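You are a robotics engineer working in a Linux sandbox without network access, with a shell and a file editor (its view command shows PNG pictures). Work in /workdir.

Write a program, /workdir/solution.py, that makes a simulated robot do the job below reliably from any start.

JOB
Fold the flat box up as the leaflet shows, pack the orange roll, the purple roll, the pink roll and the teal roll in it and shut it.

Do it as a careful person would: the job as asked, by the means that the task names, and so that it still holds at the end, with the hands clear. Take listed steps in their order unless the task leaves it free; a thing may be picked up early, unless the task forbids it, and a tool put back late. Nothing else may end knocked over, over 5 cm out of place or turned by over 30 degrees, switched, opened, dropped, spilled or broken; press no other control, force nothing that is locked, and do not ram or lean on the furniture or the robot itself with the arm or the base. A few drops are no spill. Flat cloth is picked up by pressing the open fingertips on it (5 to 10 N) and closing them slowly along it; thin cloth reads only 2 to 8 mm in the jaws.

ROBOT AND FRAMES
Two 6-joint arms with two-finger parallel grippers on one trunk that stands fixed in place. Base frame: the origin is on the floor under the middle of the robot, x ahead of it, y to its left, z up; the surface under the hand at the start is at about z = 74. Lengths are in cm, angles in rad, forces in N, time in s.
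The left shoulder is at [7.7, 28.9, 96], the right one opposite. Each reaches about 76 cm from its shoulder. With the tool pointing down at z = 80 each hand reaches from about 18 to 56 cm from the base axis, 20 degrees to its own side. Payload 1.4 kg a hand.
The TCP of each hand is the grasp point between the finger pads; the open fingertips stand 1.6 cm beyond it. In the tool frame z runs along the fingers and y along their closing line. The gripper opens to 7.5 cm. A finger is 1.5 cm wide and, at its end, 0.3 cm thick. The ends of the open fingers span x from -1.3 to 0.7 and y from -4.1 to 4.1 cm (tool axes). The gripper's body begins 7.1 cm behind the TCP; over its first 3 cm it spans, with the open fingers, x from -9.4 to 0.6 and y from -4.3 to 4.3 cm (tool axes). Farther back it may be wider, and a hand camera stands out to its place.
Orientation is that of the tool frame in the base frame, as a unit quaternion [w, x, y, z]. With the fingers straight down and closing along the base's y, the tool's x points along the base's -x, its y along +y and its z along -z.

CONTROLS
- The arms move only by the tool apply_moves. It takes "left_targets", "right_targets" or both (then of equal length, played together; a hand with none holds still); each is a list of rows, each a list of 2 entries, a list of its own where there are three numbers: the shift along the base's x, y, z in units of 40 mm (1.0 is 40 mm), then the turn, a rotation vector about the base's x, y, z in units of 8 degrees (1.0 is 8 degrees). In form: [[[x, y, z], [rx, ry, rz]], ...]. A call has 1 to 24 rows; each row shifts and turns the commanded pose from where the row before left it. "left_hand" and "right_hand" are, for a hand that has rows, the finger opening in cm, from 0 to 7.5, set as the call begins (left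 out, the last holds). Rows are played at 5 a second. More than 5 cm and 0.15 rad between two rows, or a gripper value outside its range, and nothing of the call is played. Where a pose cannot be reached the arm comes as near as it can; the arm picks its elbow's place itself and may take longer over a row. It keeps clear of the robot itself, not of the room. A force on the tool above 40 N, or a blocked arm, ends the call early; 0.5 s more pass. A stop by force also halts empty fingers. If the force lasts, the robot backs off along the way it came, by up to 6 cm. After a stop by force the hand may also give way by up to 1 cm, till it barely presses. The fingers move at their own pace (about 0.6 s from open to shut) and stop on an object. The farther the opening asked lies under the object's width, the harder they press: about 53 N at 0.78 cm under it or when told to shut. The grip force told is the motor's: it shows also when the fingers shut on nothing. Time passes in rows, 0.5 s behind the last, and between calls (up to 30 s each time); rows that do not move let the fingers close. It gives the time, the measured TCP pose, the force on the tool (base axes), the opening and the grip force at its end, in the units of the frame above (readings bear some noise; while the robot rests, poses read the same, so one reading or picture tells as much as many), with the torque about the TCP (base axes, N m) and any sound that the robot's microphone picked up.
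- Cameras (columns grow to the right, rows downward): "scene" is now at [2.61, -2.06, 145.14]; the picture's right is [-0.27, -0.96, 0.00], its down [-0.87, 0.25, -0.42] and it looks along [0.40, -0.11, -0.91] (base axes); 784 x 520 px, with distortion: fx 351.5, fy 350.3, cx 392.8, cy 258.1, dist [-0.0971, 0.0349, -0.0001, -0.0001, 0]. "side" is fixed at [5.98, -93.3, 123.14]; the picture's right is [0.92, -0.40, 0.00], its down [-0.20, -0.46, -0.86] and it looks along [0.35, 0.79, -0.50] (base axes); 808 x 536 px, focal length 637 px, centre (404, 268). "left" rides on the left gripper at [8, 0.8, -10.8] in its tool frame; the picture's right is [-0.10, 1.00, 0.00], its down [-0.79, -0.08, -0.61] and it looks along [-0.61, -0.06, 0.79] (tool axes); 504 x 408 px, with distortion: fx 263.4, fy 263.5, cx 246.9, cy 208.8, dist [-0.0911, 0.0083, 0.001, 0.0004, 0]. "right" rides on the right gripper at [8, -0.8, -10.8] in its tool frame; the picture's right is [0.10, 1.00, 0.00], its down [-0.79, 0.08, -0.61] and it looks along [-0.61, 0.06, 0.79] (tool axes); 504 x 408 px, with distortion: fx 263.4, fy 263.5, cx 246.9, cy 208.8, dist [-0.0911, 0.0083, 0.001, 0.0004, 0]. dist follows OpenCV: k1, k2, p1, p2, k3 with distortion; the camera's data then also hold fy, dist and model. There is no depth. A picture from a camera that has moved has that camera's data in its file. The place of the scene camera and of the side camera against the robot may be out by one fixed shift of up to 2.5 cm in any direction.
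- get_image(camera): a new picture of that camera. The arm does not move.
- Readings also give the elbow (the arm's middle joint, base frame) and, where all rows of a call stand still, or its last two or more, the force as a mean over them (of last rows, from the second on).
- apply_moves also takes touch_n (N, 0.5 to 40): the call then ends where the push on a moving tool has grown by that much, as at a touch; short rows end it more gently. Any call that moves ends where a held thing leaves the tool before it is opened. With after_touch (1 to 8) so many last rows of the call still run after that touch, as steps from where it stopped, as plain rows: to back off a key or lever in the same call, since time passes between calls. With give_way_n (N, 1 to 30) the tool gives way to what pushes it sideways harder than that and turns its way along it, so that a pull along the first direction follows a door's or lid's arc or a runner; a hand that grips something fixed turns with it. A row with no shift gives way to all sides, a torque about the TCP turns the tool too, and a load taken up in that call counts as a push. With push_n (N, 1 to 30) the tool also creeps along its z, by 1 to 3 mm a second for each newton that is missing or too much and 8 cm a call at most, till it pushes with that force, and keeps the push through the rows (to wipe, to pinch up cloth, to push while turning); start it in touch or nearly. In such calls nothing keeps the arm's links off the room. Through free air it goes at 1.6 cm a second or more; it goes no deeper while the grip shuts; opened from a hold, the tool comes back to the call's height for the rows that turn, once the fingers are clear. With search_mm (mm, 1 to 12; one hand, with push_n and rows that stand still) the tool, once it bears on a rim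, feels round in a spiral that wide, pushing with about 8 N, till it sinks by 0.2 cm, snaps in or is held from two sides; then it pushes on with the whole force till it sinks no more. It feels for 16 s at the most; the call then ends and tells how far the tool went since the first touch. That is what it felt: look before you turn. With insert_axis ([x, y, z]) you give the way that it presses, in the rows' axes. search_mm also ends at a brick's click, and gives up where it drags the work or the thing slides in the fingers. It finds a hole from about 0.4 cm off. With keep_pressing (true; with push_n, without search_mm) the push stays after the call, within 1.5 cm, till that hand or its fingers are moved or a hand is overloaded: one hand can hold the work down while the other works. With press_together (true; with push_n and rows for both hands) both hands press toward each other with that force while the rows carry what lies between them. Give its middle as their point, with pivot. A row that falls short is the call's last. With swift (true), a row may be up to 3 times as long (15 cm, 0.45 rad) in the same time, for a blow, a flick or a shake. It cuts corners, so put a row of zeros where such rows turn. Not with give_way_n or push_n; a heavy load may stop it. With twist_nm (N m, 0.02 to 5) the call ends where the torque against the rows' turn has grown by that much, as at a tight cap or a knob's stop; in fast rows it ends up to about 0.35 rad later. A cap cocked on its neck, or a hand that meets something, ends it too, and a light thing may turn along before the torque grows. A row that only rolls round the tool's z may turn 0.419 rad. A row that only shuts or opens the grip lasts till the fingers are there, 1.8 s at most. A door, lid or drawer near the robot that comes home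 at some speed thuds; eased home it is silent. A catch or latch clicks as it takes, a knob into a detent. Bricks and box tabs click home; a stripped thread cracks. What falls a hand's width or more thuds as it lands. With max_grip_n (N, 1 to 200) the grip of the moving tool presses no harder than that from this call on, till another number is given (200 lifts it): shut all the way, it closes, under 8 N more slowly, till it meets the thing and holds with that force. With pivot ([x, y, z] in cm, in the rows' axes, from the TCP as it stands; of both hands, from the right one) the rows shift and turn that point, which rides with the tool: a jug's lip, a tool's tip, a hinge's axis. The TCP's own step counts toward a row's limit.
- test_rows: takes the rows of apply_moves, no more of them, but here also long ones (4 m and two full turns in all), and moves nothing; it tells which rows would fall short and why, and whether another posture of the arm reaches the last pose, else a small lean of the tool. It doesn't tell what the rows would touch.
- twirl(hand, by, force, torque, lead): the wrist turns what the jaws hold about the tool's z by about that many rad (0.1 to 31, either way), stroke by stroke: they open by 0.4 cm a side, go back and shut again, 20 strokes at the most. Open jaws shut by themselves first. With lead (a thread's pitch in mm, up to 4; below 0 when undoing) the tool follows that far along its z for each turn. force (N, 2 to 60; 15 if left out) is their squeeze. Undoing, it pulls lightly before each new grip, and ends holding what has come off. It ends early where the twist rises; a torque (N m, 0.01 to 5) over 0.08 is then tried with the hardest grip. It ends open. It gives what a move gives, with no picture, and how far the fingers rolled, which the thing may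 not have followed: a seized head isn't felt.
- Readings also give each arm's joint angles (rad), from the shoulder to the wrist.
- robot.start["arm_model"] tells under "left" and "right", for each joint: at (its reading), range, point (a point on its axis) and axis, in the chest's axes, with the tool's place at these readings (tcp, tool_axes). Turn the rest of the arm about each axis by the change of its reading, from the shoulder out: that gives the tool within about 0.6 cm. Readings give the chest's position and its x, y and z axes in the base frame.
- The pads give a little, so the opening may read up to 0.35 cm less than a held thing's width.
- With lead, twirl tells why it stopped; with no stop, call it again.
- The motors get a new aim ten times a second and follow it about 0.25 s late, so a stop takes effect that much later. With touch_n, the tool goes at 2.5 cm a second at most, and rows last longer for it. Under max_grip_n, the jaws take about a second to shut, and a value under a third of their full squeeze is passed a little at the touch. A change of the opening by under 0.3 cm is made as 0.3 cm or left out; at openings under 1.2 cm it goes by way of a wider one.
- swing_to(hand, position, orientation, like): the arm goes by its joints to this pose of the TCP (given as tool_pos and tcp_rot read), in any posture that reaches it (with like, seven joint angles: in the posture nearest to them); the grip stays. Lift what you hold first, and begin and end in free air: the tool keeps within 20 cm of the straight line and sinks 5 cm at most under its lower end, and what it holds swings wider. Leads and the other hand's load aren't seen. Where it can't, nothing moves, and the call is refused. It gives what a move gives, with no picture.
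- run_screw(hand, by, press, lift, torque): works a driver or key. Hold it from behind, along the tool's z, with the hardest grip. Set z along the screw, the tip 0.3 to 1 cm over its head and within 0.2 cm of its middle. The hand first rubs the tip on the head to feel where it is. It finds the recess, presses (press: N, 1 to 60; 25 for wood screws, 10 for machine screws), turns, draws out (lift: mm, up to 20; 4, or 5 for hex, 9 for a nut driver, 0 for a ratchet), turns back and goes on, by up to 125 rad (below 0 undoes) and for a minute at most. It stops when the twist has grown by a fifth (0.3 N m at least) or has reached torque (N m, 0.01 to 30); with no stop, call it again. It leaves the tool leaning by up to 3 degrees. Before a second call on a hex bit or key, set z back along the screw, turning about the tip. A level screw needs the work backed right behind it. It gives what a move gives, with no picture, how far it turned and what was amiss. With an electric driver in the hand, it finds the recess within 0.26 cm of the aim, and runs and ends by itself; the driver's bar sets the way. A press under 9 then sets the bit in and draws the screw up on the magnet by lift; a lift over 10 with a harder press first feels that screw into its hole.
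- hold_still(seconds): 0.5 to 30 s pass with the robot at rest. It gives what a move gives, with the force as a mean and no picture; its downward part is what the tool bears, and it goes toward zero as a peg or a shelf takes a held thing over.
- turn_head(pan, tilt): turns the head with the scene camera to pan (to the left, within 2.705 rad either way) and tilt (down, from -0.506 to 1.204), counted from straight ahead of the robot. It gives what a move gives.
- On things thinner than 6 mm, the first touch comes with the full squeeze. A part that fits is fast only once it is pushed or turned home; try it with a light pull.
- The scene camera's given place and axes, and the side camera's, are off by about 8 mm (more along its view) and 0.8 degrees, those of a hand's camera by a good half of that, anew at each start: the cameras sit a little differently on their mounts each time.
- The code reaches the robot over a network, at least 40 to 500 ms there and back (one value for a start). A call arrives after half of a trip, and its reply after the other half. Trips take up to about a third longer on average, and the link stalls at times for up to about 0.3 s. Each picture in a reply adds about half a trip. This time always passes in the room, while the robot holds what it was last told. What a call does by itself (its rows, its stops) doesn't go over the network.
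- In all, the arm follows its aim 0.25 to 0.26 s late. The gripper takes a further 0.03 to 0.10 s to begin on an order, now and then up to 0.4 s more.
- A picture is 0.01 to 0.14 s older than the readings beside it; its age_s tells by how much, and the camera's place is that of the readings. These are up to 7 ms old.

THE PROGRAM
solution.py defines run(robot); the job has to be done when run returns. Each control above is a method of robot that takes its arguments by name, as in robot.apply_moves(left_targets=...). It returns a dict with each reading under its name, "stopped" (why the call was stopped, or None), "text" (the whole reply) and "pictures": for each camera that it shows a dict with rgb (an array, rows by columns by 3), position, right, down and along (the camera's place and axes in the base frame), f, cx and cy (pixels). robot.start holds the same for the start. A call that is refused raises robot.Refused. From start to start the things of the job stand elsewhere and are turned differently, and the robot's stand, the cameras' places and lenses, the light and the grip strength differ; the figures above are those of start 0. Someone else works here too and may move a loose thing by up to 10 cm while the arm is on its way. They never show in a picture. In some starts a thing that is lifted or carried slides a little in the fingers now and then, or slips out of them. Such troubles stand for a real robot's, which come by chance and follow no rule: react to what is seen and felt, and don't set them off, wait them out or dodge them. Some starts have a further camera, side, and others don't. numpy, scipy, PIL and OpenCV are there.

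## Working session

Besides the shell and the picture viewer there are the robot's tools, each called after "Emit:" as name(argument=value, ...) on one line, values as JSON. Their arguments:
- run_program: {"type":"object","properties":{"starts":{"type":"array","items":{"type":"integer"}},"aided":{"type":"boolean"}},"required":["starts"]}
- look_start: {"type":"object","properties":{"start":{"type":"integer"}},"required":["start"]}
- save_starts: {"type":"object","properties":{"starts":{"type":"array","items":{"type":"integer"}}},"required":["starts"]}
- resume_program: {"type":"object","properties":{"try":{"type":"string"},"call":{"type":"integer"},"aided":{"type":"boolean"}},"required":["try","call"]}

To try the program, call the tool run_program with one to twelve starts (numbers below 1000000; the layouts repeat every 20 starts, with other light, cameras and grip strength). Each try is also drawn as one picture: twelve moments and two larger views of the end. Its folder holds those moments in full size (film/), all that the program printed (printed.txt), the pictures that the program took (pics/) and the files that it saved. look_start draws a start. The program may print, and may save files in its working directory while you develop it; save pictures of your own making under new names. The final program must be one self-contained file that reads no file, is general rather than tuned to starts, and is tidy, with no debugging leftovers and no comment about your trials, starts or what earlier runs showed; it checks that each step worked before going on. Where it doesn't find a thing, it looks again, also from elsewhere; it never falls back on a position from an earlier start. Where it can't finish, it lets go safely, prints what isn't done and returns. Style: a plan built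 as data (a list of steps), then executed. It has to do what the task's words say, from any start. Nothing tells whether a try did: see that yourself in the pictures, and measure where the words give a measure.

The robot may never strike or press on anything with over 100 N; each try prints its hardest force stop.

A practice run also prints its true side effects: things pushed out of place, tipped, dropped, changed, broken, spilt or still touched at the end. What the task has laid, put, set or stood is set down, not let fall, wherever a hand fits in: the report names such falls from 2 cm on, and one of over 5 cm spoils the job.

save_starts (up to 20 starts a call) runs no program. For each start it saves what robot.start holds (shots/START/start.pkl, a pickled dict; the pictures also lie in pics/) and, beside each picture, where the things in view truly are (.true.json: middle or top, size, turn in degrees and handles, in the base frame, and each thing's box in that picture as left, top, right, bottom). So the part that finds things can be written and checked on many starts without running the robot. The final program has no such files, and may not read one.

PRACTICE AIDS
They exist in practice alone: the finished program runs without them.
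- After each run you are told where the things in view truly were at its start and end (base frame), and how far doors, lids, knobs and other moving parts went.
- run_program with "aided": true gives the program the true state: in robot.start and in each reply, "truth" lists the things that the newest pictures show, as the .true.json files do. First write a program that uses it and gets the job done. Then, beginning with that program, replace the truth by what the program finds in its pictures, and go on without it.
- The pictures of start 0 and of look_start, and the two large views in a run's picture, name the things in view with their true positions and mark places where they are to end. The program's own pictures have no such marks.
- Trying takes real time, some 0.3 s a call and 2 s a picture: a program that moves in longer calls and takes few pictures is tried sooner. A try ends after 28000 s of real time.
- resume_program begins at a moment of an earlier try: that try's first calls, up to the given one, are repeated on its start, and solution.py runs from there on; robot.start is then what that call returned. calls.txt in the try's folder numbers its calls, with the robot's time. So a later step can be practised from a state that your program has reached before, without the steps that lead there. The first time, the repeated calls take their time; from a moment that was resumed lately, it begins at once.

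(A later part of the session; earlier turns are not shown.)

```bash
cd /workdir && cat src/b_vision.py; sed -n 1,280p src/a_geom.py
```

```text
# ---------------------------------------------------------------- pictures

def sample(image, pixels):
    """The image's values at pixels, which have two leading axes."""
    pixels = np.asarray(pixels, np.float32)
    return cv2.remap(image, pixels[..., 0], pixels[..., 1], cv2.INTER_LINEAR, borderMode=cv2.BORDER_REPLICATE)


class View:
    """A picture with its camera. Balls stand for the arms in it."""

    def __init__(self, picture):
        self.rgb = np.asarray(picture["rgb"])
        self.eye = np.array(picture["position"], float)
        self.R = Rotation.from_matrix(np.array([picture[k] for k in ("right", "down", "along")]).T).as_matrix()
        self.focal = vec(picture["f"], picture.get("fy", picture["f"]))
        self.centre = vec(picture["cx"], picture["cy"])
        self.lens = np.array(picture.get("dist", [0] * 5), float)
        self.size = np.array(self.rgb.shape[1::-1])
        self.balls = np.zeros((0, 3)), np.zeros(0)
        smooth = cv2.GaussianBlur(self.rgb.astype(np.float32), (0, 0), .7)
        self.brown, self.light = smooth[..., 0] - smooth[..., 2], smooth.mean(-1)

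    def shift(self, change):
        self.eye = self.eye + change[:3]
        self.R = cv2.Rodrigues(np.array(change[3:6]))[0] @ self.R

    def project(self, points):
        q = (points - self.eye) @ self.R
        u = q[..., :2] / np.maximum(q[..., 2:], 1e-3)
        u = u * np.minimum(1, 1.7 / (np.linalg.norm(u, axis=-1, keepdims=True) + 1e-9))
        r = (u * u).sum(-1, keepdims=True)
        k1, k2, p1, p2, k3 = self.lens
        tilt = vec(p2, p1)
        return (u * (1 + r * (k1 + r * (k2 + r * k3)) + 2 * (u @ tilt)[..., None]) + r * tilt) * self.focal + self.centre

    def on_plane(self, pixels, z):
        K = np.array([[self.focal[0], 0, self.centre[0]], [0, self.focal[1], self.centre[1]], [0, 0, 1]])
        u = cv2.undistortPointsIter(np.array(pixels, float).reshape(-1, 1, 2), K, self.lens, None, None, (3, 30, 1e-7))
        rays = np.c_[u[:, 0], np.ones(len(u))] @ self.R.T
        return self.eye + rays * ((z - self.eye[2]) / rays[:, 2:])

    def sees(self, points, border=5):
        """Whether points are in the picture and not behind an arm."""
        pixels = self.project(points)
        rays, centres = unit(points - self.eye), self.balls[0] - self.eye
        along = rays @ centres.T
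        hidden = ((centres ** 2).sum(1) - along ** 2 < self.balls[1] ** 2) & (along > 0)
        hidden &= along - self.balls[1] < np.linalg.norm(points - self.eye, axis=1)[:, None]
        return (pixels > border).all(1) & (pixels < self.size - border - 1).all(1) & ~hidden.any(1)


# The outline of a finger as its camera sees it: x, distance beyond the pad, z (tool axes).
FINGER_BACK = np.array([(.55, .07, 1.56), (.55, .28, 1.56), (.55, .75, -1.1), (.55, 2.34, -4.9)])
FINGER_PAD = np.array([(.3, .07, 1.8), (-.7, .07, 1.73), (-1.4, .07, 1.07), (-4.2, .07, -3.07)])


def mount_shift(view, pose, opening):
    """How far a hand camera sits off its told place (tool axes), found from the fingers' outline."""
    points, tangents = [], []
    for side in (-1, 1):
        for line, way in ((FINGER_BACK, 1), (FINGER_PAD, -1)):
            line = (line + [0, opening / 2, 0]) * [1, side, 1]
            for a, b in zip(line, line[1:]):
                count = int(np.clip(np.linalg.norm(b - a) * 6, 2, 14))
                points += [a + (b - a) * (i + .5) / count for i in range(count)]
                tangents += [unit(b - a) * way * side] * count
    p, R = pose
    points, tangents = np.array(points) @ R.T + p, np.array(tangents) @ R.T
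    normals = unit(view.project(points + .05 * tangents) - view.project(points))[:, ::-1] * [1, -1]
    light = np.log(view.light + 40)
    best = np.zeros(3)
    for step, count, width in ((.17, 10, 3), (.05, 4, 1.5), (.02, 3, 1.2)):
        shifts = best + np.stack(np.meshgrid(*[np.arange(-count, count + 1) * step] * 3), -1).reshape(-1, 3)
        pixels = view.project(points - (shifts @ R.T)[:, None])
        rise = sample(light, pixels + normals * width) - sample(light, pixels - normals * width)
        best = shifts[np.clip(rise, -.2, .4).mean(1).argmax()]
    steps = np.arange(-3, 3.1, .25)
    for _ in range(2):
        pixels = view.project(points - R @ best)
        rise = np.maximum(np.diff(sample(view.light, pixels[:, None] + normals[:, None] * steps[:, None])), 1e-3) ** 2
        offsets = (rise * (steps[1:] - .125)).sum(1) / rise.sum(1)
        J = ((view.project(points - R @ best - .01 * R.T[:, None]) - pixels) * normals).sum(-1).T / .01
        weight = 1 / (1 + (offsets / .7) ** 2)
        best = best + np.linalg.solve((J.T * weight) @ J, (J.T * weight) @ offsets)
    return best


def card_edges(view, box, names=NAMES):
    """Points where the card's brown should end in the picture, the pixel ways out of it, and their panels."""
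    pick = np.isin(EDGE_OWNERS, [NAMES.index(n) for n in names])
    owners = EDGE_OWNERS[pick]
    points = np.einsum("nij,nj->ni", box.turns[owners], EDGE_POINTS[pick]) + box.shifts[owners]
    tangents = np.einsum("nij,nj->ni", box.turns[owners], EDGE_TANGENTS[pick])
    seen = view.sees(points)
    points, tangents, owners = points[seen], tangents[seen], owners[seen]
    depth = np.linalg.norm(points - view.eye, axis=1)
    across = unit(np.cross(tangents, points - view.eye)) * (depth / view.focal[0])[:, None]
    kinds, depths = box.cast(view.eye, unit(np.concatenate([points + k * across for k in (-1.6, -.3, .3, 1.6)]) - view.eye))
    face, depths = (kinds == 2).reshape(4, -1), depths.reshape(4, -1)
    good = (face[0] == face[1]) & (face[2] == face[3]) & (face[1] != face[2]) & (depths[1:3].min(0) > depth - .5)
    across *= np.where(face[0], 1, -1)[:, None]
    along = unit(view.project(points + .05 * tangents) - view.project(points))
    normals = along[:, ::-1] * [1, -1]
    normals *= np.sign(((view.project(points + across) - view.project(points)) * normals).sum(1))[:, None]
    return points[good], normals[good], owners[good]


def edge_rates(view, box, points, normals, owners, creases):
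    """How many pixels edge points move outward with the camera's shift and turn, and with a degree of each crease."""
    motions = [-axis + 0 * points for axis in np.eye(3)] + [-np.cross(axis, points - view.eye) for axis in np.eye(3)]
    for name in creases:
        middle, axis = box.crease(name)
        moved = np.isin(owners, [NAMES.index(n) for n in family(name)])
        motions.append(np.cross(axis, points - middle) * moved[:, None] * np.radians(1))
    return ((view.project(points + 1e-4 * np.array(motions)) - view.project(points)) * normals).sum(-1).T / 1e-4


def brown_drop(view, pixels, normals, width=1.5):
    """How sharply the brown ends at pixels; about 0.3 at a clear edge."""
    inside, outside = pixels - normals * width, pixels + normals * width
    return (sample(view.brown, inside) - sample(view.brown, outside)) / (sample(view.light, inside) + 15)


def edge_offsets(view, points, normals, reach):
    """How many pixels from each point the brown really ends, and whether it does."""
    steps = np.arange(-reach, reach + .1, .5)
    pixels = view.project(points)[:, None] + normals[:, None] * steps[:, None]
    drop = brown_drop(view, pixels, normals[:, None])
    best = (np.minimum(drop, .25) + .2 * drop - .08 * (steps / reach) ** 2).argmax(1)
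    weight = np.exp(-.5 * ((steps - steps[best, None]) / 1.2) ** 2) * np.maximum(drop, 1e-3) ** 3
    return (weight * steps).sum(1) / weight.sum(1), drop[np.arange(len(best)), best] > .07


def edge_score(view, box, names, slack=1.5):
    """Evidence for these panels' being as the box has them: edges found count for it, missing ones against."""
    points, normals, _ = card_edges(view, box, names)
    if not len(points):
        return 0.0
    pixels = view.project(points)[:, None] + normals[:, None] * vec(-slack, 0, slack)[:, None]
    drop = (brown_drop(view, pixels, normals[:, None]) * [.8, 1, .8]).max(1)
    return float((np.clip(drop, 0, .2) / .2 - .3).sum())


class Fit:
    """A camera's pose against the box, and some creases, fitted to the card's edges.

    prior is the covariance of the camera's shift and turn; creases gives each free crease's spread.
    """

    def __init__(self, view, box, prior, creases, reaches, start=np.zeros(6), names=NAMES):
        self.view = view = copy.copy(view)
        view.shift(start)
        known = np.diag(np.r_[np.zeros(6), [1 / spread ** 2 for spread in creases.values()]])
        known[:6, :6] = np.linalg.inv(prior)
        total, information, self.agree, self.count = np.r_[start, np.zeros(len(creases))], known, 0, 0
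        for reach in reaches:
            points, normals, owners = card_edges(view, box, names)
            if len(points) < 8:
                break
            offsets, found = edge_offsets(view, points, normals, reach)
            J = edge_rates(view, box, points, normals, owners, creases)
            change = np.zeros(len(total))
            for scale in np.geomspace(reach, max(.7, reach / 6), 6):
                weight = found / (1 + ((offsets - J @ change) / scale) ** 2) ** 2 / (2.5 * scale) ** 2
                information = (J.T * weight) @ J + known
                change = np.linalg.solve(information, (J.T * weight) @ offsets - known @ total)
            total += change
            view.shift(change)
            box = box.folded({n: box.angles[n] + d for n, d in zip(creases, change[6:])})
            self.agree, self.count = int((found & (np.abs(offsets - J @ change) < 1.5)).sum()), len(points)
        self.box, self.change, spread = box, total[:6], np.linalg.inv(information)
        self.spread, self.spreads = spread[:6, :6], dict(zip(creases, np.sqrt(np.diag(spread)[6:])))
        self.score = edge_score(view, box, NAMES, 1) - self.change @ known[:6, :6] @ self.change

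    @property
    def good(self):
        return self.agree >= max(30, .5 * self.count)


def best_fit(view, box, prior, loose, ranges):
    """The best of several fits. loose gives the spread of creases that are about known, ranges the span of the rest."""
    pixels = view.focal[0] * np.sqrt(np.trace(prior[:3, :3]) / np.sum((view.eye - box.origin) ** 2) + np.trace(prior[3:, 3:]))
    reaches = [r for r in (40, 30, 20, 14, 9) if r < 2 * pixels] + [6, 4, 3]
    unsure = {n for name in ranges for n in family(name)}
    starts = [np.zeros(6)]
    if pixels > 12:
        starts += list(np.random.default_rng(0).multivariate_normal(np.zeros(6), prior, 5 if pixels < 35 else 14))
    sure = [n for n in NAMES if n not in unsure]
    fits = [Fit(view, box, prior, loose, reaches, start, names) for start in starts for names in ([sure, NAMES] if ranges else [sure])]
    best = max(fits, key=lambda fit: fit.score)
    free = {**loose, **{name: 8.0 for name in ranges}}
    for name in list(ranges) * min(2, len(ranges)):
        seed, angles = best, np.arange(ranges[name][0], ranges[name][1] + 1, 2.0)
        scores = np.array([edge_score(seed.view, seed.box.folded({name: a}), family(name)) for a in angles])
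        peaks = [i for i in np.argsort(-scores) if scores[i] >= scores[max(0, i - 3):i + 4].max()]
        fits = [Fit(view, seed.box.folded({name: angles[i]}), prior, free, (6, 4, 3), seed.change) for i in peaks[:4]]
        best = max(fits, key=lambda fit: fit.score)
    return best
import copy
import itertools

import cv2
import numpy as np
from scipy.spatial.transform import Rotation

# ---------------------------------------------------------------- geometry
# Lengths are in cm. Hinge angles and leans are in degrees, joint angles in radians.

TABLE = 74.0
X, Y, UP = np.eye(3)
HANDS = ("left", "right")


class Failed(Exception):
    """A step did not work."""


def vec(*values):
    return np.array(values, float)


def unit(v):
    return v / (np.linalg.norm(v, axis=-1, keepdims=True) + 1e-12)


def sin(degrees):
    return np.sin(np.radians(degrees))


def cos(degrees):
    return np.cos(np.radians(degrees))


def turn(axis, degrees):
    return cv2.Rodrigues(np.asarray(axis, float) * np.radians(degrees))[0]


def rotation_vector(R):
    return Rotation.from_matrix(R).as_rotvec()


def about(k, radians):
    """Rotations about base axis k, for an array of angles."""
    i, j = (k + 1) % 3, (k + 2) % 3
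    R = np.zeros(np.shape(radians) + (3, 3))
    R[..., k, k] = 1
    R[..., i, i] = R[..., j, j] = np.cos(radians)
    R[..., j, i] = np.sin(radians)
    R[..., i, j] = -R[..., j, i]
    return R


def between(a, b, t):
    """The pose a share t of the way from pose a to pose b."""
    return a[0] + (b[0] - a[0]) * t, cv2.Rodrigues(rotation_vector(b[1] @ a[1].T) * t)[0] @ a[1]


# ---------------------------------------------------------------- the arms' shape

SHOULDER, UPPER_ARM, FOREARM, WRIST = vec(2, 0, 0), vec(0, 0, 26.4), vec(24.5, 0, 6), vec(7.4, 0, 0)
WRIST_TO_TCP = vec(4.4, 0, 16.63)
TOOL_AT_ZERO = np.array([[0, 0, 1.0], [0, 1, 0], [-1, 0, 0]])
LOWEST = vec(-2.58, -1.536, -1.536, -1.536, -1.536, -2.059)
HIGHEST = vec(2.58, 2.059, 1.483, 1.536, 1.536, 2.059)
STRETCHED = vec(0, 0, .52, 0, 0, 0)     # plans keep this far from the lowest angles, where the elbow is straight
TIP = 1.8
WIDE = 7.4

# Balls (x, y, z, radius; tool axes) that cover a finger, counted from its pad, and the rest of the hand.
FINGER_BALLS = np.array([(x, y, z, r) for xs, y, z, r in (
    ((0,), .2, 1.0, .8), ((-.3, -1.6), .3, -.3, 1.0), ((-.4, -2.1, -3.5), .5, -2.0, 1.25),
    ((-.6, -3, -5.2), .9, -3.9, 1.5), ((-.7, -3.2, -5.7, -8), 1.2, -5.9, 1.7)) for x in xs])
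HAND_BALLS = np.array([(x, y, -8.3, 2.4) for x in (-1.4, -4.4, -7.4) for y in (-2.4, 2.4)]
                      + [(-4.4, 0, z, 3.3) for z in (-10.5, -13.5, -16.5)]
                      + [(1, 0, -12.3, 1.5), (3.5, 0, -12.3, 1.5), (6, 0, -12.3, 1.5), (8.6, 0, -12.1, 2.4)])
LINK_RADII = vec(4.2, 4.2, 4.2, 4.2, 4.2, 4.2, 4.2, 4.2, 4.6, 5.4, 4.4)
UPPER_BALLS = slice(2 * len(FINGER_BALLS), 2 * len(FINGER_BALLS) + 4)


class Linkage:
    """Kinematics of one arm. Joints are counted from the pose with the upper arm up and the hand ahead."""

    def __init__(self, base):
        self.base = base

    def frames(self, q):
        """Joint places, joint axes and the tool's pose."""
        yaw = about(2, q[..., 0])
        upper, fore, pitch = (yaw @ about(1, q[..., 1:n].sum(-1)) for n in (2, 3, 4))
        R = pitch @ about(2, q[..., 4]) @ about(0, q[..., 5]) @ TOOL_AT_ZERO
        shoulder = self.base + yaw @ SHOULDER
        elbow = shoulder + upper @ UPPER_ARM
        bend = elbow + fore @ FOREARM
        wrist = bend + pitch @ WRIST
        places = np.stack([self.base + 0 * wrist, shoulder, elbow, bend, wrist, wrist], -2)
        axes = np.stack([yaw[..., 2], yaw[..., 1], yaw[..., 1], yaw[..., 1], pitch[..., 2], R[..., 2]], -2)
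        return places, axes, wrist + R @ WRIST_TO_TCP, R

    def pose(self, q):
        return self.frames(q)[2:]

    def jacobian(self, q, point=None):
        places, axes, p, _ = self.frames(q)
        return np.vstack([np.cross(axes, (p if point is None else point) - places).T, axes.T])

    def joints(self, p, R):
        """The joints for a pose; beyond its length the arm is stretched toward it."""
        w = p - R @ WRIST_TO_TCP - self.base
        yaw = np.arctan2(w[..., 1], w[..., 0])
        M = about(2, -yaw) @ R @ TOOL_AT_ZERO.T
        pitch = np.arctan2(-M[..., 2, 0], M[..., 0, 0])
        out = np.hypot(w[..., 0], w[..., 1]) - SHOULDER[0] - WRIST[0] * np.cos(pitch)
        up = w[..., 2] + WRIST[0] * np.sin(pitch)
        a, b = UPPER_ARM[2], np.linalg.norm(FOREARM)
        c = (out ** 2 + up ** 2 - a * a - b * b) / (2 * a * b)
        bend = np.arccos(np.clip(c, -1, .99))
        shoulder = np.arctan2(out, up) - np.arctan2(b * np.sin(bend), a + b * np.cos(bend))
        elbow = bend - np.arctan2(FOREARM[0], FOREARM[2])
        return np.stack([yaw, shoulder, elbow, pitch - shoulder - elbow,
                         np.arcsin(np.clip(M[..., 1, 0], -1, 1)), np.arctan2(-M[..., 1, 2], M[..., 1, 1])], -1)

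    def balls(self, q, opening):
        """Centres and radii of balls that cover the arm: the fingers first, the camera last."""
        places, axes, p, R = self.frames(q)
        shoulder, elbow, bend, wrist = (places[..., k, :] for k in (1, 2, 3, 4))
        crook = elbow + about(2, q[..., 0]) @ about(1, q[..., 1] + q[..., 2]) @ vec(3, 0, 5.5)
        links = [shoulder + (elbow - shoulder) * t for t in (0, .25, .5, .75, 1)]
        links += [crook + (bend - crook) * t for t in (0, .25, .5, .75, 1)] + [wrist + 6.8 * axes[..., 4, :]]
        finger = FINGER_BALLS + [0, opening / 2, 0, 0]
        hand = np.vstack([finger, finger * [1, -1, 1, 1], HAND_BALLS])
        on_hand = p[..., None, :] + hand[:, :3] @ np.swapaxes(R, -1, -2)
        n = 2 * len(finger)
        centres = np.concatenate([on_hand[..., :n, :], np.stack(links, -2), on_hand[..., n:, :]], -2)
        return centres, np.r_[hand[:n, 3], LINK_RADII, hand[n:, 3]]


# ---------------------------------------------------------------- the box's shape
# Box axes: the origin is in the middle of the base, on the table; y points to the front wall,
# x to the side that is called far.

HALF = 0.15


def mirrored(outline):
    return [(-x, y) for x, y in outline[::-1]]


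SIDE = [(8.15, -8.3), (12.07, -8.3), (12.07, 8.3), (8.15, 8.3)]
FRONT_EAR = [(8.38, 8.3), (11.9, 8.3), (11.9, 11.45), (10.95, 13.3), (8.38, 13.3)]
BACK_EAR = [(8.38, -12.9), (10.95, -12.9), (11.9, -11.1), (11.9, -8.3), (8.38, -8.3)]
WING = [(7.7, -28.25), (10.8, -27.05), (10.8, -16.5), (10.3, -15.4), (9.4, -14.3), (8.5, -13.6), (7.7, -13.25)]
SLOTS = [[(x, 7.85), (x + 3.6, 7.85), (x + 3.6, 8.2), (x, 8.2)] for x in (-6.3, 2.7)]

# Each panel on the flat blank: its parent, the middle of its crease, the way it points from there,
# its outline (counter-clockwise) and which sides of that outline are cut edges.
PANELS = {
    "base": (None, None, None, [(-8.15, -8.66), (8.15, -8.66), (8.15, 8.67), (-8.15, 8.67)], ()),
    "far side": ("base", (8.15, 0), X, SIDE, (1,)),
    "near side": ("base", (-8.15, 0), -X, mirrored(SIDE), (1,)),
    "far front ear": ("far side", (10.15, 8.3), Y, FRONT_EAR, (1, 2, 3, 4)),
    "near front ear": ("near side", (-10.15, 8.3), Y, mirrored(FRONT_EAR), (0, 1, 2, 4)),
    "far back ear": ("far side", (10.15, -8.3), -Y, BACK_EAR, (0, 1, 2, 4)),
    "near back ear": ("near side", (-10.15, -8.3), -Y, mirrored(BACK_EAR), (1, 2, 3, 4)),
    "front wall": ("base", (0, 8.67), Y, [(-8.2, 8.67), (8.2, 8.67), (8.2, 12.56), (-8.2, 12.56)], (1, 3)),
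    "wall top": ("front wall", (0, 12.56), Y, [(-7.85, 12.56), (7.85, 12.56), (7.85, 13.24), (-7.85, 13.24)], (1, 3)),
    "inner wall": ("wall top", (0, 13.24), Y, [(-7.85, 13.24), (7.85, 13.24), (7.55, 16.95), (-7.55, 16.95)], (1, 2, 3)),
    "back wall": ("base", (0, -8.66), -Y, [(-8.15, -12.58), (8.15, -12.58), (8.15, -8.66), (-8.15, -8.66)], (1, 3)),
    "lid": ("back wall", (0, -12.58), -Y, [(-7.7, -28.85), (7.7, -28.85), (7.7, -12.58), (-7.7, -12.58)], ()),
    "far wing": ("lid", (7.7, -21.5), X, WING, (0, 1, 2, 3, 4, 5)),
    "near wing": ("lid", (-7.7, -21.5), -X, mirrored(WING), (0, 1, 2, 3, 4, 5)),
    "flap": ("lid", (0, -28.85), -Y, [(-6.05, -31.95), (6.05, -31.95), (7.2, -28.85), (-7.2, -28.85)], (0, 1, 3)),
}
NAMES = list(PANELS)


def family(name):
    """A panel and all that hang on it."""
    return [name] + [n for child in NAMES if PANELS[child][0] == name for n in family(child)]


def panel_planes():
    """Each panel as the planes (normal, offset) round it, its two faces first, and which of them are cut."""
    planes, cut = np.zeros((len(NAMES), 9, 4)), np.zeros((len(NAMES), 9), bool)
    planes[:] = (0, 0, 1, HALF)
    planes[:, 1] = (0, 0, -1, HALF)
    for k, name in enumerate(NAMES):
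        outline = np.array(PANELS[name][3])
        along = unit(np.roll(outline, -1, 0) - outline)
        normal = np.c_[along[:, 1], -along[:, 0]]
        planes[k, 2:2 + len(outline)] = np.c_[normal, np.zeros(len(outline)), (normal * outline).sum(1)]
        cut[k, [2 + i for i in PANELS[name][4]]] = True
    return planes, cut


def edge_points(step=0.4):
    """Points on both rims of all edges but the tabs', with their tangents and their panels' numbers."""
    edges = [(k, PANELS[n][3], i) for k, n in enumerate(NAMES) for i in range(len(PANELS[n][3]))]
    edges += [(0, slot[::-1], i) for slot in SLOTS for i in (0, 2)]
    points, tangents, owners = [], [], []
    for k, outline, i in edges:
        a, b = vec(*outline[i], 0), vec(*outline[(i + 1) % len(outline)], 0)
        length = np.linalg.norm(b - a)
        count = max(1, int((length - .4) / step))
        for t in (np.arange(count) + .5) / count * (length - .4) + .2:
            point = a + unit(b - a) * t
            for z in () if point[1] > 16.9 and 2.6 < abs(point[0]) < 6.4 else (HALF, -HALF):
                points.append(point + UP * z)
                tangents.append(unit(b - a))
                owners.append(k)
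    return np.array(points), np.array(tangents), np.array(owners)


PLANES, CUT = panel_planes()
EDGE_POINTS, EDGE_TANGENTS, EDGE_OWNERS = edge_points()


class Box:
    """Where the box lies (x, y, heading) and how far each crease is folded."""

    def __init__(self, place, angles=None):
        self.place = np.array(place, float)
        self.angles = dict(angles or {name: 0.0 for name in NAMES[1:]})
        self.R = turn(UP, self.place[2])
        self.origin = vec(*self.place[:2], TABLE)
        frames = {"base": (self.R, self.origin + UP * HALF)}
        for name in NAMES[1:]:
            parent, crease, way = PANELS[name][:3]
            R, shift = frames[parent]
            Q, crease = turn(np.cross(way, UP), self.angles[name]), vec(*crease, 0)
            frames[name] = R @ Q, shift + R @ (crease - Q @ crease)
        self.turns, self.shifts = (np.array([frames[n][i] for n in NAMES]) for i in (0, 1))

    def folded(self, changes):
        return Box(self.place, {**self.angles, **changes})

    def at(self, point):
        """A point in box axes, in the base frame."""
        return self.origin + np.asarray(point, float) @ self.R.T

    def local(self, place):
        """A place on the table, in box axes."""
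        return (place[:2] - self.place[:2]) @ self.R[:2, :2]

    def on(self, name, point):
        """A point of a panel, given as on the flat blank, in the base frame."""
        k = NAMES.index(name)
        return self.shifts[k] + np.asarray(point, float) @ self.turns[k].T

    def crease(self, name):
        """The middle and the axis of a panel's crease."""
        _, middle, way = PANELS[name][:3]
        return self.on(name, vec(*middle, 0)), self.turns[NAMES.index(name)] @ np.cross(way, UP)

    def planes(self):
        normals = PLANES[..., :3] @ self.turns.transpose(0, 2, 1)
        return normals, PLANES[..., 3] + (normals * self.shifts[:, None]).sum(-1)

    def distances(self, points):
        """About how far points are from each panel."""
        normals, offsets = self.planes()
        out = (points @ normals.reshape(-1, 3).T).reshape(points.shape[:-1] + offsets.shape) - offsets
        return np.hypot(np.maximum(out[..., :2].max(-1), 0), np.maximum(out[..., 2:].max(-1), 0))

    def cast(self, eye, rays):
        """What rays meet (0 nothing, 1 a cut edge, 2 a face of the card) and how far away."""
        normals, offsets = self.planes()
        slope = (rays @ normals.reshape(-1, 3).T).reshape((-1,) + offsets.shape) + 1e-12
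        t = (offsets - normals @ eye) / slope
        entry = np.where(slope < 0, t, -np.inf)
        depth = entry.max(-1)
        depth[(depth > np.where(slope > 0, t, np.inf).min(-1)) | (depth < 0)] = np.inf
        rows, first = np.arange(len(rays)), depth.argmin(1)
        depth, plane = depth[rows, first], entry[rows, first].argmax(1)
        kind = np.where(np.isinf(depth), 0, np.where(CUT[first, plane], 1, 2))
        spot = (eye + rays * np.where(kind > 0, depth, 0)[:, None] - self.origin) @ self.R
        for slot in SLOTS:
            kind[(first == 0) & ((spot[:, :2] > slot[0]) & (spot[:, :2] < slot[2])).all(1)] = 1
        return kind, depth
```

```bash
cd /workdir && cat src/h_lid.py; cat src/f_twist.py | sed -n 1,60p
```

```text
# ---------------------------------------------------------------- the back wall and the lid
# The lid has no catch. The flap is creased only so far that it still springs against the inner wall, which holds the lid.

LID_CREASE, FLAP_CREASE = -12.58, -28.85
AJAR, TUCKING, CAGE = 60, 70, 4.5
STYLES = [(lean, flip) for lean in range(-40, 41, 10) for flip in (1, -1)]


FLAP_OVER, FLAP_REST = vec(100), vec(58)


def flap_grip(cut):
    """The roll with which the flap's edge is taken, and how deep."""
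    roll = np.clip(cut.rests[0] - 40, -25, 0)
    return roll, pinch_depth(cut, roll)


def lid_lifting(cut, depth, most, back=0):
    """The poses of a hand that holds the flap, as the back wall rises to the angle most."""
    box, pose = cut.robot.box, cut.pinch(FLAP_REST, FLAP_REST[0] - 90, depth, back)[0]
    return [carried(pose, box, box.folded({"back wall": wall, "lid": min(wall / 2, 12)}), "lid") for wall in np.arange(0, most + 1, 7.)]


def plan_back(robot):
    cuts = [cut for cut in sections(robot, ["flap"]) if cut.arm.name == "right"]
    roll, depth = flap_grip(cuts[0])

    def rate(cut):
        poses = [cut.pinch(cut.rests, roll, depth, back)[0] for back in (6, 0)] + [cut.pinch(FLAP_OVER, FLAP_OVER[0] - 90, depth)[0]]
        rooms = [cut.room(poses + lid_lifting(cut, depth, 63, back), 3, also=family("back wall")) for back in (0, 4)]
        cut.most = 7 * (np.argmax(np.r_[np.min(rooms, 0), -1] < 0) - 4)
        return cut.most - abs(cut.lean) / 4 - abs(cut.along)

    _, cut = best_of(cuts, rate)
    for most in range(cut.most, 42, -7):
        poses = lid_lifting(cut, depth, most)[::-2] + lid_lifting(cut, depth, most - 28, 4)[-1:]
        hold = base_hold(robot, cut.arm, poses, 8, (1, 4))
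        if hold is not None:
            return (most - 35) / 20, (cut, most, hold)
    return 0, None


def raise_back(robot):
    """Pinch the flap's raised edge, crease the flap, and stand the lid and the back wall up by it."""
    cut, most, hold = planned(robot, plan_back)
    arm, (roll, depth) = cut.arm, flap_grip(cut)
    note("back", arm.name, cut.along, cut.lean, cut.flip, most, round(depth, 1))
    brace(robot, robot.other(arm), hold, 8)
    take_edge(robot, cut, roll, depth, vec(90 + roll), 3)
    over = steer(robot, cut, vec(90 + roll), FLAP_OVER, depth, 3, wait=2)
    steer(robot, cut, over, FLAP_REST, depth, 0)
    path, away = lid_lifting(cut, depth, most), lid_lifting(cut, depth, most, 4)
    for i in range(0, len(path), 4):
        robot.move(arm, *path[i:i + 4], swing=4, wait=1)
    wall = springs_back_to(most) - 5
    back = int(wall / 7)
    robot.move(arm, *path[:back - 1:-1], swing=4, wait=1)
    robot.move(arm, grip=3, wait=3)
    robot.move(arm, away[back], step=1.2)
    robot.box = robot.box.folded({"flap": 50, "back wall": wall - 3, "lid": 1})
    let_go(robot)
    return arm


def on_lid(box, wall, lid, along, roll, lean, flip, gap=0):
    """The open hand behind the lid with its front fingertip along from the lid's crease, and the load that closes the lid."""
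    box = box.folded({"back wall": wall, "lid": lid})
    gap += max(0, (WIDTH["lid"] - along) * np.tan(np.radians(110 - wall - lid - roll)))
    tip = box.on("lid", (0, LID_CREASE - along, -HALF - gap))
    pose = placed(tip, tool(box.R[:, 1], roll, lean, flip), (.55 * np.sign(lean * flip), flip * (WIDE / 2 + HALF), TIP))
    return pose, wrench(box.turns[NAMES.index("lid")][:, 2] * 18 / along * (wall > 85), tip - pose[0])


def astride_back(lid):
    """The wall's and the lid's angles, the front fingertip's place and the roll, with the rear fingertip on the back wall."""
    alongs = np.arange(4, 9, .02)
    spans = vec(.2, 1.4) + alongs[:, None] * heading(90 - lid) + HALF * heading(180 - lid)
    i = np.abs(np.linalg.norm(spans, axis=1) - WIDE - HALF).argmin()
    return 90, lid, alongs[i], np.degrees(np.arctan2(spans[i, 1], spans[i, 0]))


def on_corner(box, lid, flap, depth, lean, flip, gap=0, opening=CAGE):
    """The hand round the lid's front corner: one fingertip on the lid, the other against the flap, depth lower down."""
    tilt = np.degrees(np.arcsin(depth / opening))
    down = (depth - HALF + HALF * cos(flap)) / sin(flap)
    past = max(down - WIDTH["flap"], 0)
    out = (down - past) * cos(flap) + HALF * sin(flap) - past * sin(flap) * sin(tilt) / cos(tilt)
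    tip = box.folded({"lid": lid + 90 - box.angles["back wall"]}).on("lid", (0, FLAP_CREASE - out - gap, depth - HALF))
    return placed(tip, tool(-box.R[:, 1], tilt + lid - 90, lean, flip), (.55 * np.sign(lean * flip), -flip * opening / 2, TIP))


def lid_stages(box):
    """The stages of the hand that brings the lid down, from just behind where the lid is."""
    wall, lid = (box.angles[name] for name in ("back wall", "lid"))
    first = min(lid, 10)
    stages = [(a, first, np.interp(a + first, (15, 45), (15.2, 14)), 35) for a in np.linspace(min(wall, 60) - 5, 88, 7)]
    stages += [(90, a, np.interp(a, (12, 50), (14, 5.5)), 33) for a in np.linspace(first + 6, 52, 8)] + [astride_back(AJAR)]
    return [stage for stage in stages if stage[0] + stage[1] > min(wall + lid, 110) - 20]


def sweep(box, style):
    stages = lid_stages(box)
    p, R = on_lid(box, *stages[0], *style, .5)[0]
    p = p + UP * max(0, TABLE + 1 - (p + R @ vec(0, -style[1] * WIDE / 2, TIP))[2])
    return [(p - 5 * R[:, 2], R), (p, R)] + [on_lid(box, *stage, *style)[0] for stage in stages[1:]]


def tucking_poses(box, style):
    ready = on_corner(box, AJAR + 2, box.angles["flap"], 2.5, *style, .6)
    stages = (TUCKING, 55, 1.6), (TUCKING, 110, 2.4), (85, 120, 1.2), (90, 90, -.1)
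    return [lifted(ready, 2.5)] + [on_corner(box, *stage, *style) for stage in stages]


def plan_tuck(robot, backer):
    """The style of the left hand that tucks the flap in, while the right arm is at the joints backer."""
    arm, shut = robot.arms["left"], robot.box.folded({"back wall": 90, "lid": 90})

    def rate(style):
        poses = tucking_poses(robot.box.folded({"back wall": 90}), style)
        room = min(merit(robot, arm, poses, CAGE, box=shut, other=False), merit(robot, arm, poses[:4], CAGE, box=shut, other=backer[None]))
        return min(room, 1) * (1.8 - abs(style[0]) / 50)

    return best_of(STYLES, rate)


def plan_lid(robot):
    arm, helper, box = robot.arms["right"], robot.arms["left"], robot.box
    rating, style = best_of(STYLES, lambda s: min(1, merit(robot, arm, sweep(box, s), other=False)) * (1.8 - abs(s[0]) / 50))
    q, later = joints_of(arm, sweep(box, style)[::-3]), [box.folded({"back wall": 90, "lid": a}) for a in (45, AJAR, AJAR + 8)]
    rating = rating if rating <= 0 else min(rating, plan_tuck(robot, q[0])[0])
    hold = brace_pose(robot, helper, [(x, 8.3, WALL_TOP) for x in (0, -4, 4)], q, 10, later) if rating > 0 else None
    return rating * (hold is not None), (style, hold)


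def lower_lid(robot):
    """With the left hand holding the box, the right one stands the back wall up and brings the lid most of the way down."""
    arm, helper = robot.arms["right"], robot.arms["left"]
    style, hold = planned(robot, plan_lid)
    note("shut", style)
    brace(robot, helper, hold, 10, -.2 * robot.box.R[:, 1])
    wall, lid = (robot.box.angles[name] for name in ("back wall", "lid"))
    if wall + lid < 60:
        robot.travel(arm, placed(robot.box.at((0, -26, 19)), tool(robot.box.R[:, 1], 25, *style)), WIDE)
        robot.look(arm.name, {"back wall": (wall - 20, wall + 15), "lid": (lid - 12, lid + 12)})
    robot.travel(arm, sweep(robot.box, style)[0], WIDE)
    robot.move(arm, sweep(robot.box, style)[1], step=1, wait=1)
    for stage in lid_stages(robot.box)[1:]:
        pose, load = on_lid(robot.box, *stage, *style)
        trace(np.round(stage))
        robot.move(arm, pose, load=load, step=.8, wait=1)
    robot.move(arm, (pose[0] + .5 * robot.box.R[:, 1], pose[1]), load=load + wrench(robot.box.R[:, 1]), wait=3)
    robot.box = robot.box.folded({"back wall": 90, "lid": AJAR + 2})
    robot.bracing = None
    robot.move(helper, wait=3)
    p, R = helper.pose(helper.goal)
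    robot.move(helper, (p + robot.box.R @ vec(0, 1, 1.5), R), (p + robot.box.R @ vec(0, 4, 3), R), step=1)


def tuck_flap(robot, style, beyond):
    """The left hand pushes the flap under the lid and lowers it in behind the inner wall, while the right one backs the box."""
    backer, arm = robot.arms["right"], robot.arms["left"]
    flap, forward = robot.box.angles["flap"], robot.box.R[:, 1]
    robot.move(arm, lifted(on_corner(robot.box, robot.box.angles["lid"], flap, 2.3, *style, .6), .5), step=.8, wait=1)
    robot.settle(arm, .35, 2)
    backing = backer.pose(backer.goal)[1] @ vec(0, 0, TIP) - forward * WIDE / 2
    front, rear = (vec(0, side * style[1] * CAGE / 2, TIP) for side in (-1, 1))

    def go(lid, flap, depth, gap, push, press):
        """How far short of its aim the front fingertip stays, and how far above its aim the rear one."""
        trace(round(lid), round(flap), depth, round(push, 1), round(press, 1))
        goal = on_corner(robot.box, lid, flap, depth, *style, gap)
        inward, down = robot.box.folded({"lid": lid}).turns[NAMES.index("lid")].T[1:]
        loads = {"left": wrench(push * inward, goal[1] @ front) + wrench(press * down, goal[1] @ rear),
                 "right": wrench(.7 * push * forward, backing)}
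        robot.play({"left": np.linspace(arm.goal, arm.joints(*goal), 5)[1:], "right": [backer.goal]}, loads=loads, wait=1)
        shift, swing = arm.now[0] - goal[0], arm.now[1] - goal[1]
        return -(shift + swing @ front) @ inward, (shift + swing @ rear)[2]

    push, press = 1.5, 0
    go(TUCKING, flap, 1.6, .6, 0, 0)
    for angle, depth, gap in ((flap + 15, 2, 0), (85, 2.3, -beyond / 2), (100, 2.4, -beyond)):
        for _ in range(5):
            short, high = go(TUCKING, angle, depth, gap, push, press)
            push = np.clip(push + np.clip(3 * short, -1.5, 1.5), 0, 11)
            press = np.clip(press + np.clip(1.5 * high, -1, 1), -4, 3)
            if short < .25:
                break
    for lid, depth, more in ((77, 2.4, 1), (81, 2.3, 2), (85, 1.2, 5)):
        go(lid, 100, depth, -beyond, push, press + more)
    go(85, 90, 1.2, 1, 0, 1)
    robot.rise(arm, 7)
    robot.box = robot.box.folded({"lid": 84, "flap": 96})


def shut_lid(robot):
    arm = robot.arms["left"]
    lower_lid(robot)
    rating, style = plan_tuck(robot, robot.arms["right"].goal)
    if rating <= 0:
        raise Failed("no way to tuck the flap in")
    for beyond in (.3, .7, 1.1, 1.5, None):
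        robot.travel(arm, tucking_poses(robot.box, style)[0], CAGE)
        robot.look(arm.name, {"lid": (AJAR - 10, 92), "flap": (25, 100)}, 1)
        check(robot, f"tuck {style}")
        if robot.box.angles["back wall"] + robot.box.angles["lid"] > 165:
            break
        if beyond is None:
            raise Failed("the flap does not go in")
        tuck_flap(robot, style, beyond)
    robot.move(robot.arms["right"], wait=2)
    robot.rise(robot.arms["right"], 8)
    pose = on_corner(robot.box.folded({"back wall": 90}), 90, 90, -.1, *style, .55)
    robot.move(arm, lifted(pose, 2.5), step=1, wait=1)
    robot.settle(arm, .3, 2)
    for force in (3, 7, 11):
        robot.move(arm, pose, step=.6, load=wrench(-UP * force, TIP * pose[1][:, 2]), wait=2)
    robot.move(arm, wait=4)
    robot.rise(arm, 8)
    robot.box = robot.box.folded({"back wall": 90, "lid": 90, "flap": 88})


# ---------------------------------------------------------------- folding a raised panel, with the other hand holding the box

BRACING = [(tool(turn(UP, heading) @ X, roll, lean), np.hypot(roll, lean))
           for heading in range(0, 360, 30) for roll in (0, 15, -15, 30, -30, 45, -45) for lean in (0, 20, -20, -40)]


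def pinched(box, name, point, way, flip, back=0):
    """The hand with its fingertips round a point of a panel, pointing along way (both as on the flat blank)."""
    R = box.turns[NAMES.index(name)] @ np.c_[np.cross(UP * flip, way), UP * flip, way]
    return placed(box.on(name, point), R, (0, 0, TIP + back))


def brace_pose(robot, arm, spots, partner, press=5, later=()):
    """A pose that presses the shut fingers on one of these spots; None if there is none.

    It keeps clear of the other arm at the joints partner, and also serves with the box as it is to be later.
    """
    if robot.bracing is arm and not later and robot.clearance(arm, arm.goal, 0, touching=NAMES, other=partner) > 0:
        return arm.pose(arm.goal)
    box = robot.box
    tips = [box.at((*spot, 2 * HALF)[:3]) for spot in spots]
    poses = [placed(tip, R) for tip in tips for R, _ in BRACING]
    p, R = (np.array(part) for part in zip(*poses))
    q = np.array([arm.joints(*pose) for pose in [(p, R), (p + 5 * UP, R)] + [carried((p, R), box, each, "base") for each in later]])
    reach, upright = np.minimum(arm.margin(q).min(0) * 10 - .6, 2), np.tile([1.5 - slant / 50 for _, slant in BRACING], len(tips))
    reach[np.min([arm.pose(joints)[0][:, 0] for joints in q], 0) < SURE_TABLE] = 0
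    flat = [name for name, R, gap in zip(NAMES, box.turns, box.distances(tips[0])) if R[2, 2] > cos(15) or gap < 1.5]
    best = 0, None
    for i in np.argsort(-reach - upright):
        if reach[i] > 0 and reach[i] + upright[i] > best[0]:
            room = min(reach[i], robot.clearance(arm, q[:2, i], 0, None, flat, partner, press, -.5).min(),
                       *(robot.clearance(arm, joints, 0, each, flat, False, press, .3) for joints, each in zip(q[2:, i], later)))
            best = max(best, ((room > 0) * (room + upright[i]), poses[i]), key=lambda pair: pair[0])
    return best[1]


def brace(robot, arm, pose, press=5, slant=0):
    """Hold the box down with one hand."""
    if robot.bracing is arm and np.allclose(pose[0], arm.pose(arm.goal)[0]):
        return
    let_go(robot)
    note("brace", arm.name, ((pose[0] + TIP * pose[1][:, 2] - robot.box.origin) @ robot.box.R).round(1), (pose[1][:, 2] @ robot.box.R).round(1))
    robot.make_way(arm, [pose, lifted(pose, 6)])
    robot.travel(arm, lifted(pose, 5), 0)
    pose = lifted(pose, robot.land(arm, pose))
    held = 0
    try:
        for force in np.r_[np.arange(7, press - 2, 7), press + vec(0, 3, 6, 9)]:
            robot.move(arm, pose, load=wrench((slant - UP) * force, TIP * pose[1][:, 2]), wait=2)
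            held = force
            if force >= press and (arm.felt[2] > .75 * press or np.linalg.norm(arm.told[0] - pose[0]) > 7.8):
                break
    except Stopped:     # the arm gives no more in this posture
        for force in np.linspace(0, max(held - 1, 4), 3)[1:]:
            robot.move(arm, pose, load=wrench((slant - UP) * force, TIP * pose[1][:, 2]), wait=1)
    robot.bracing = arm
```

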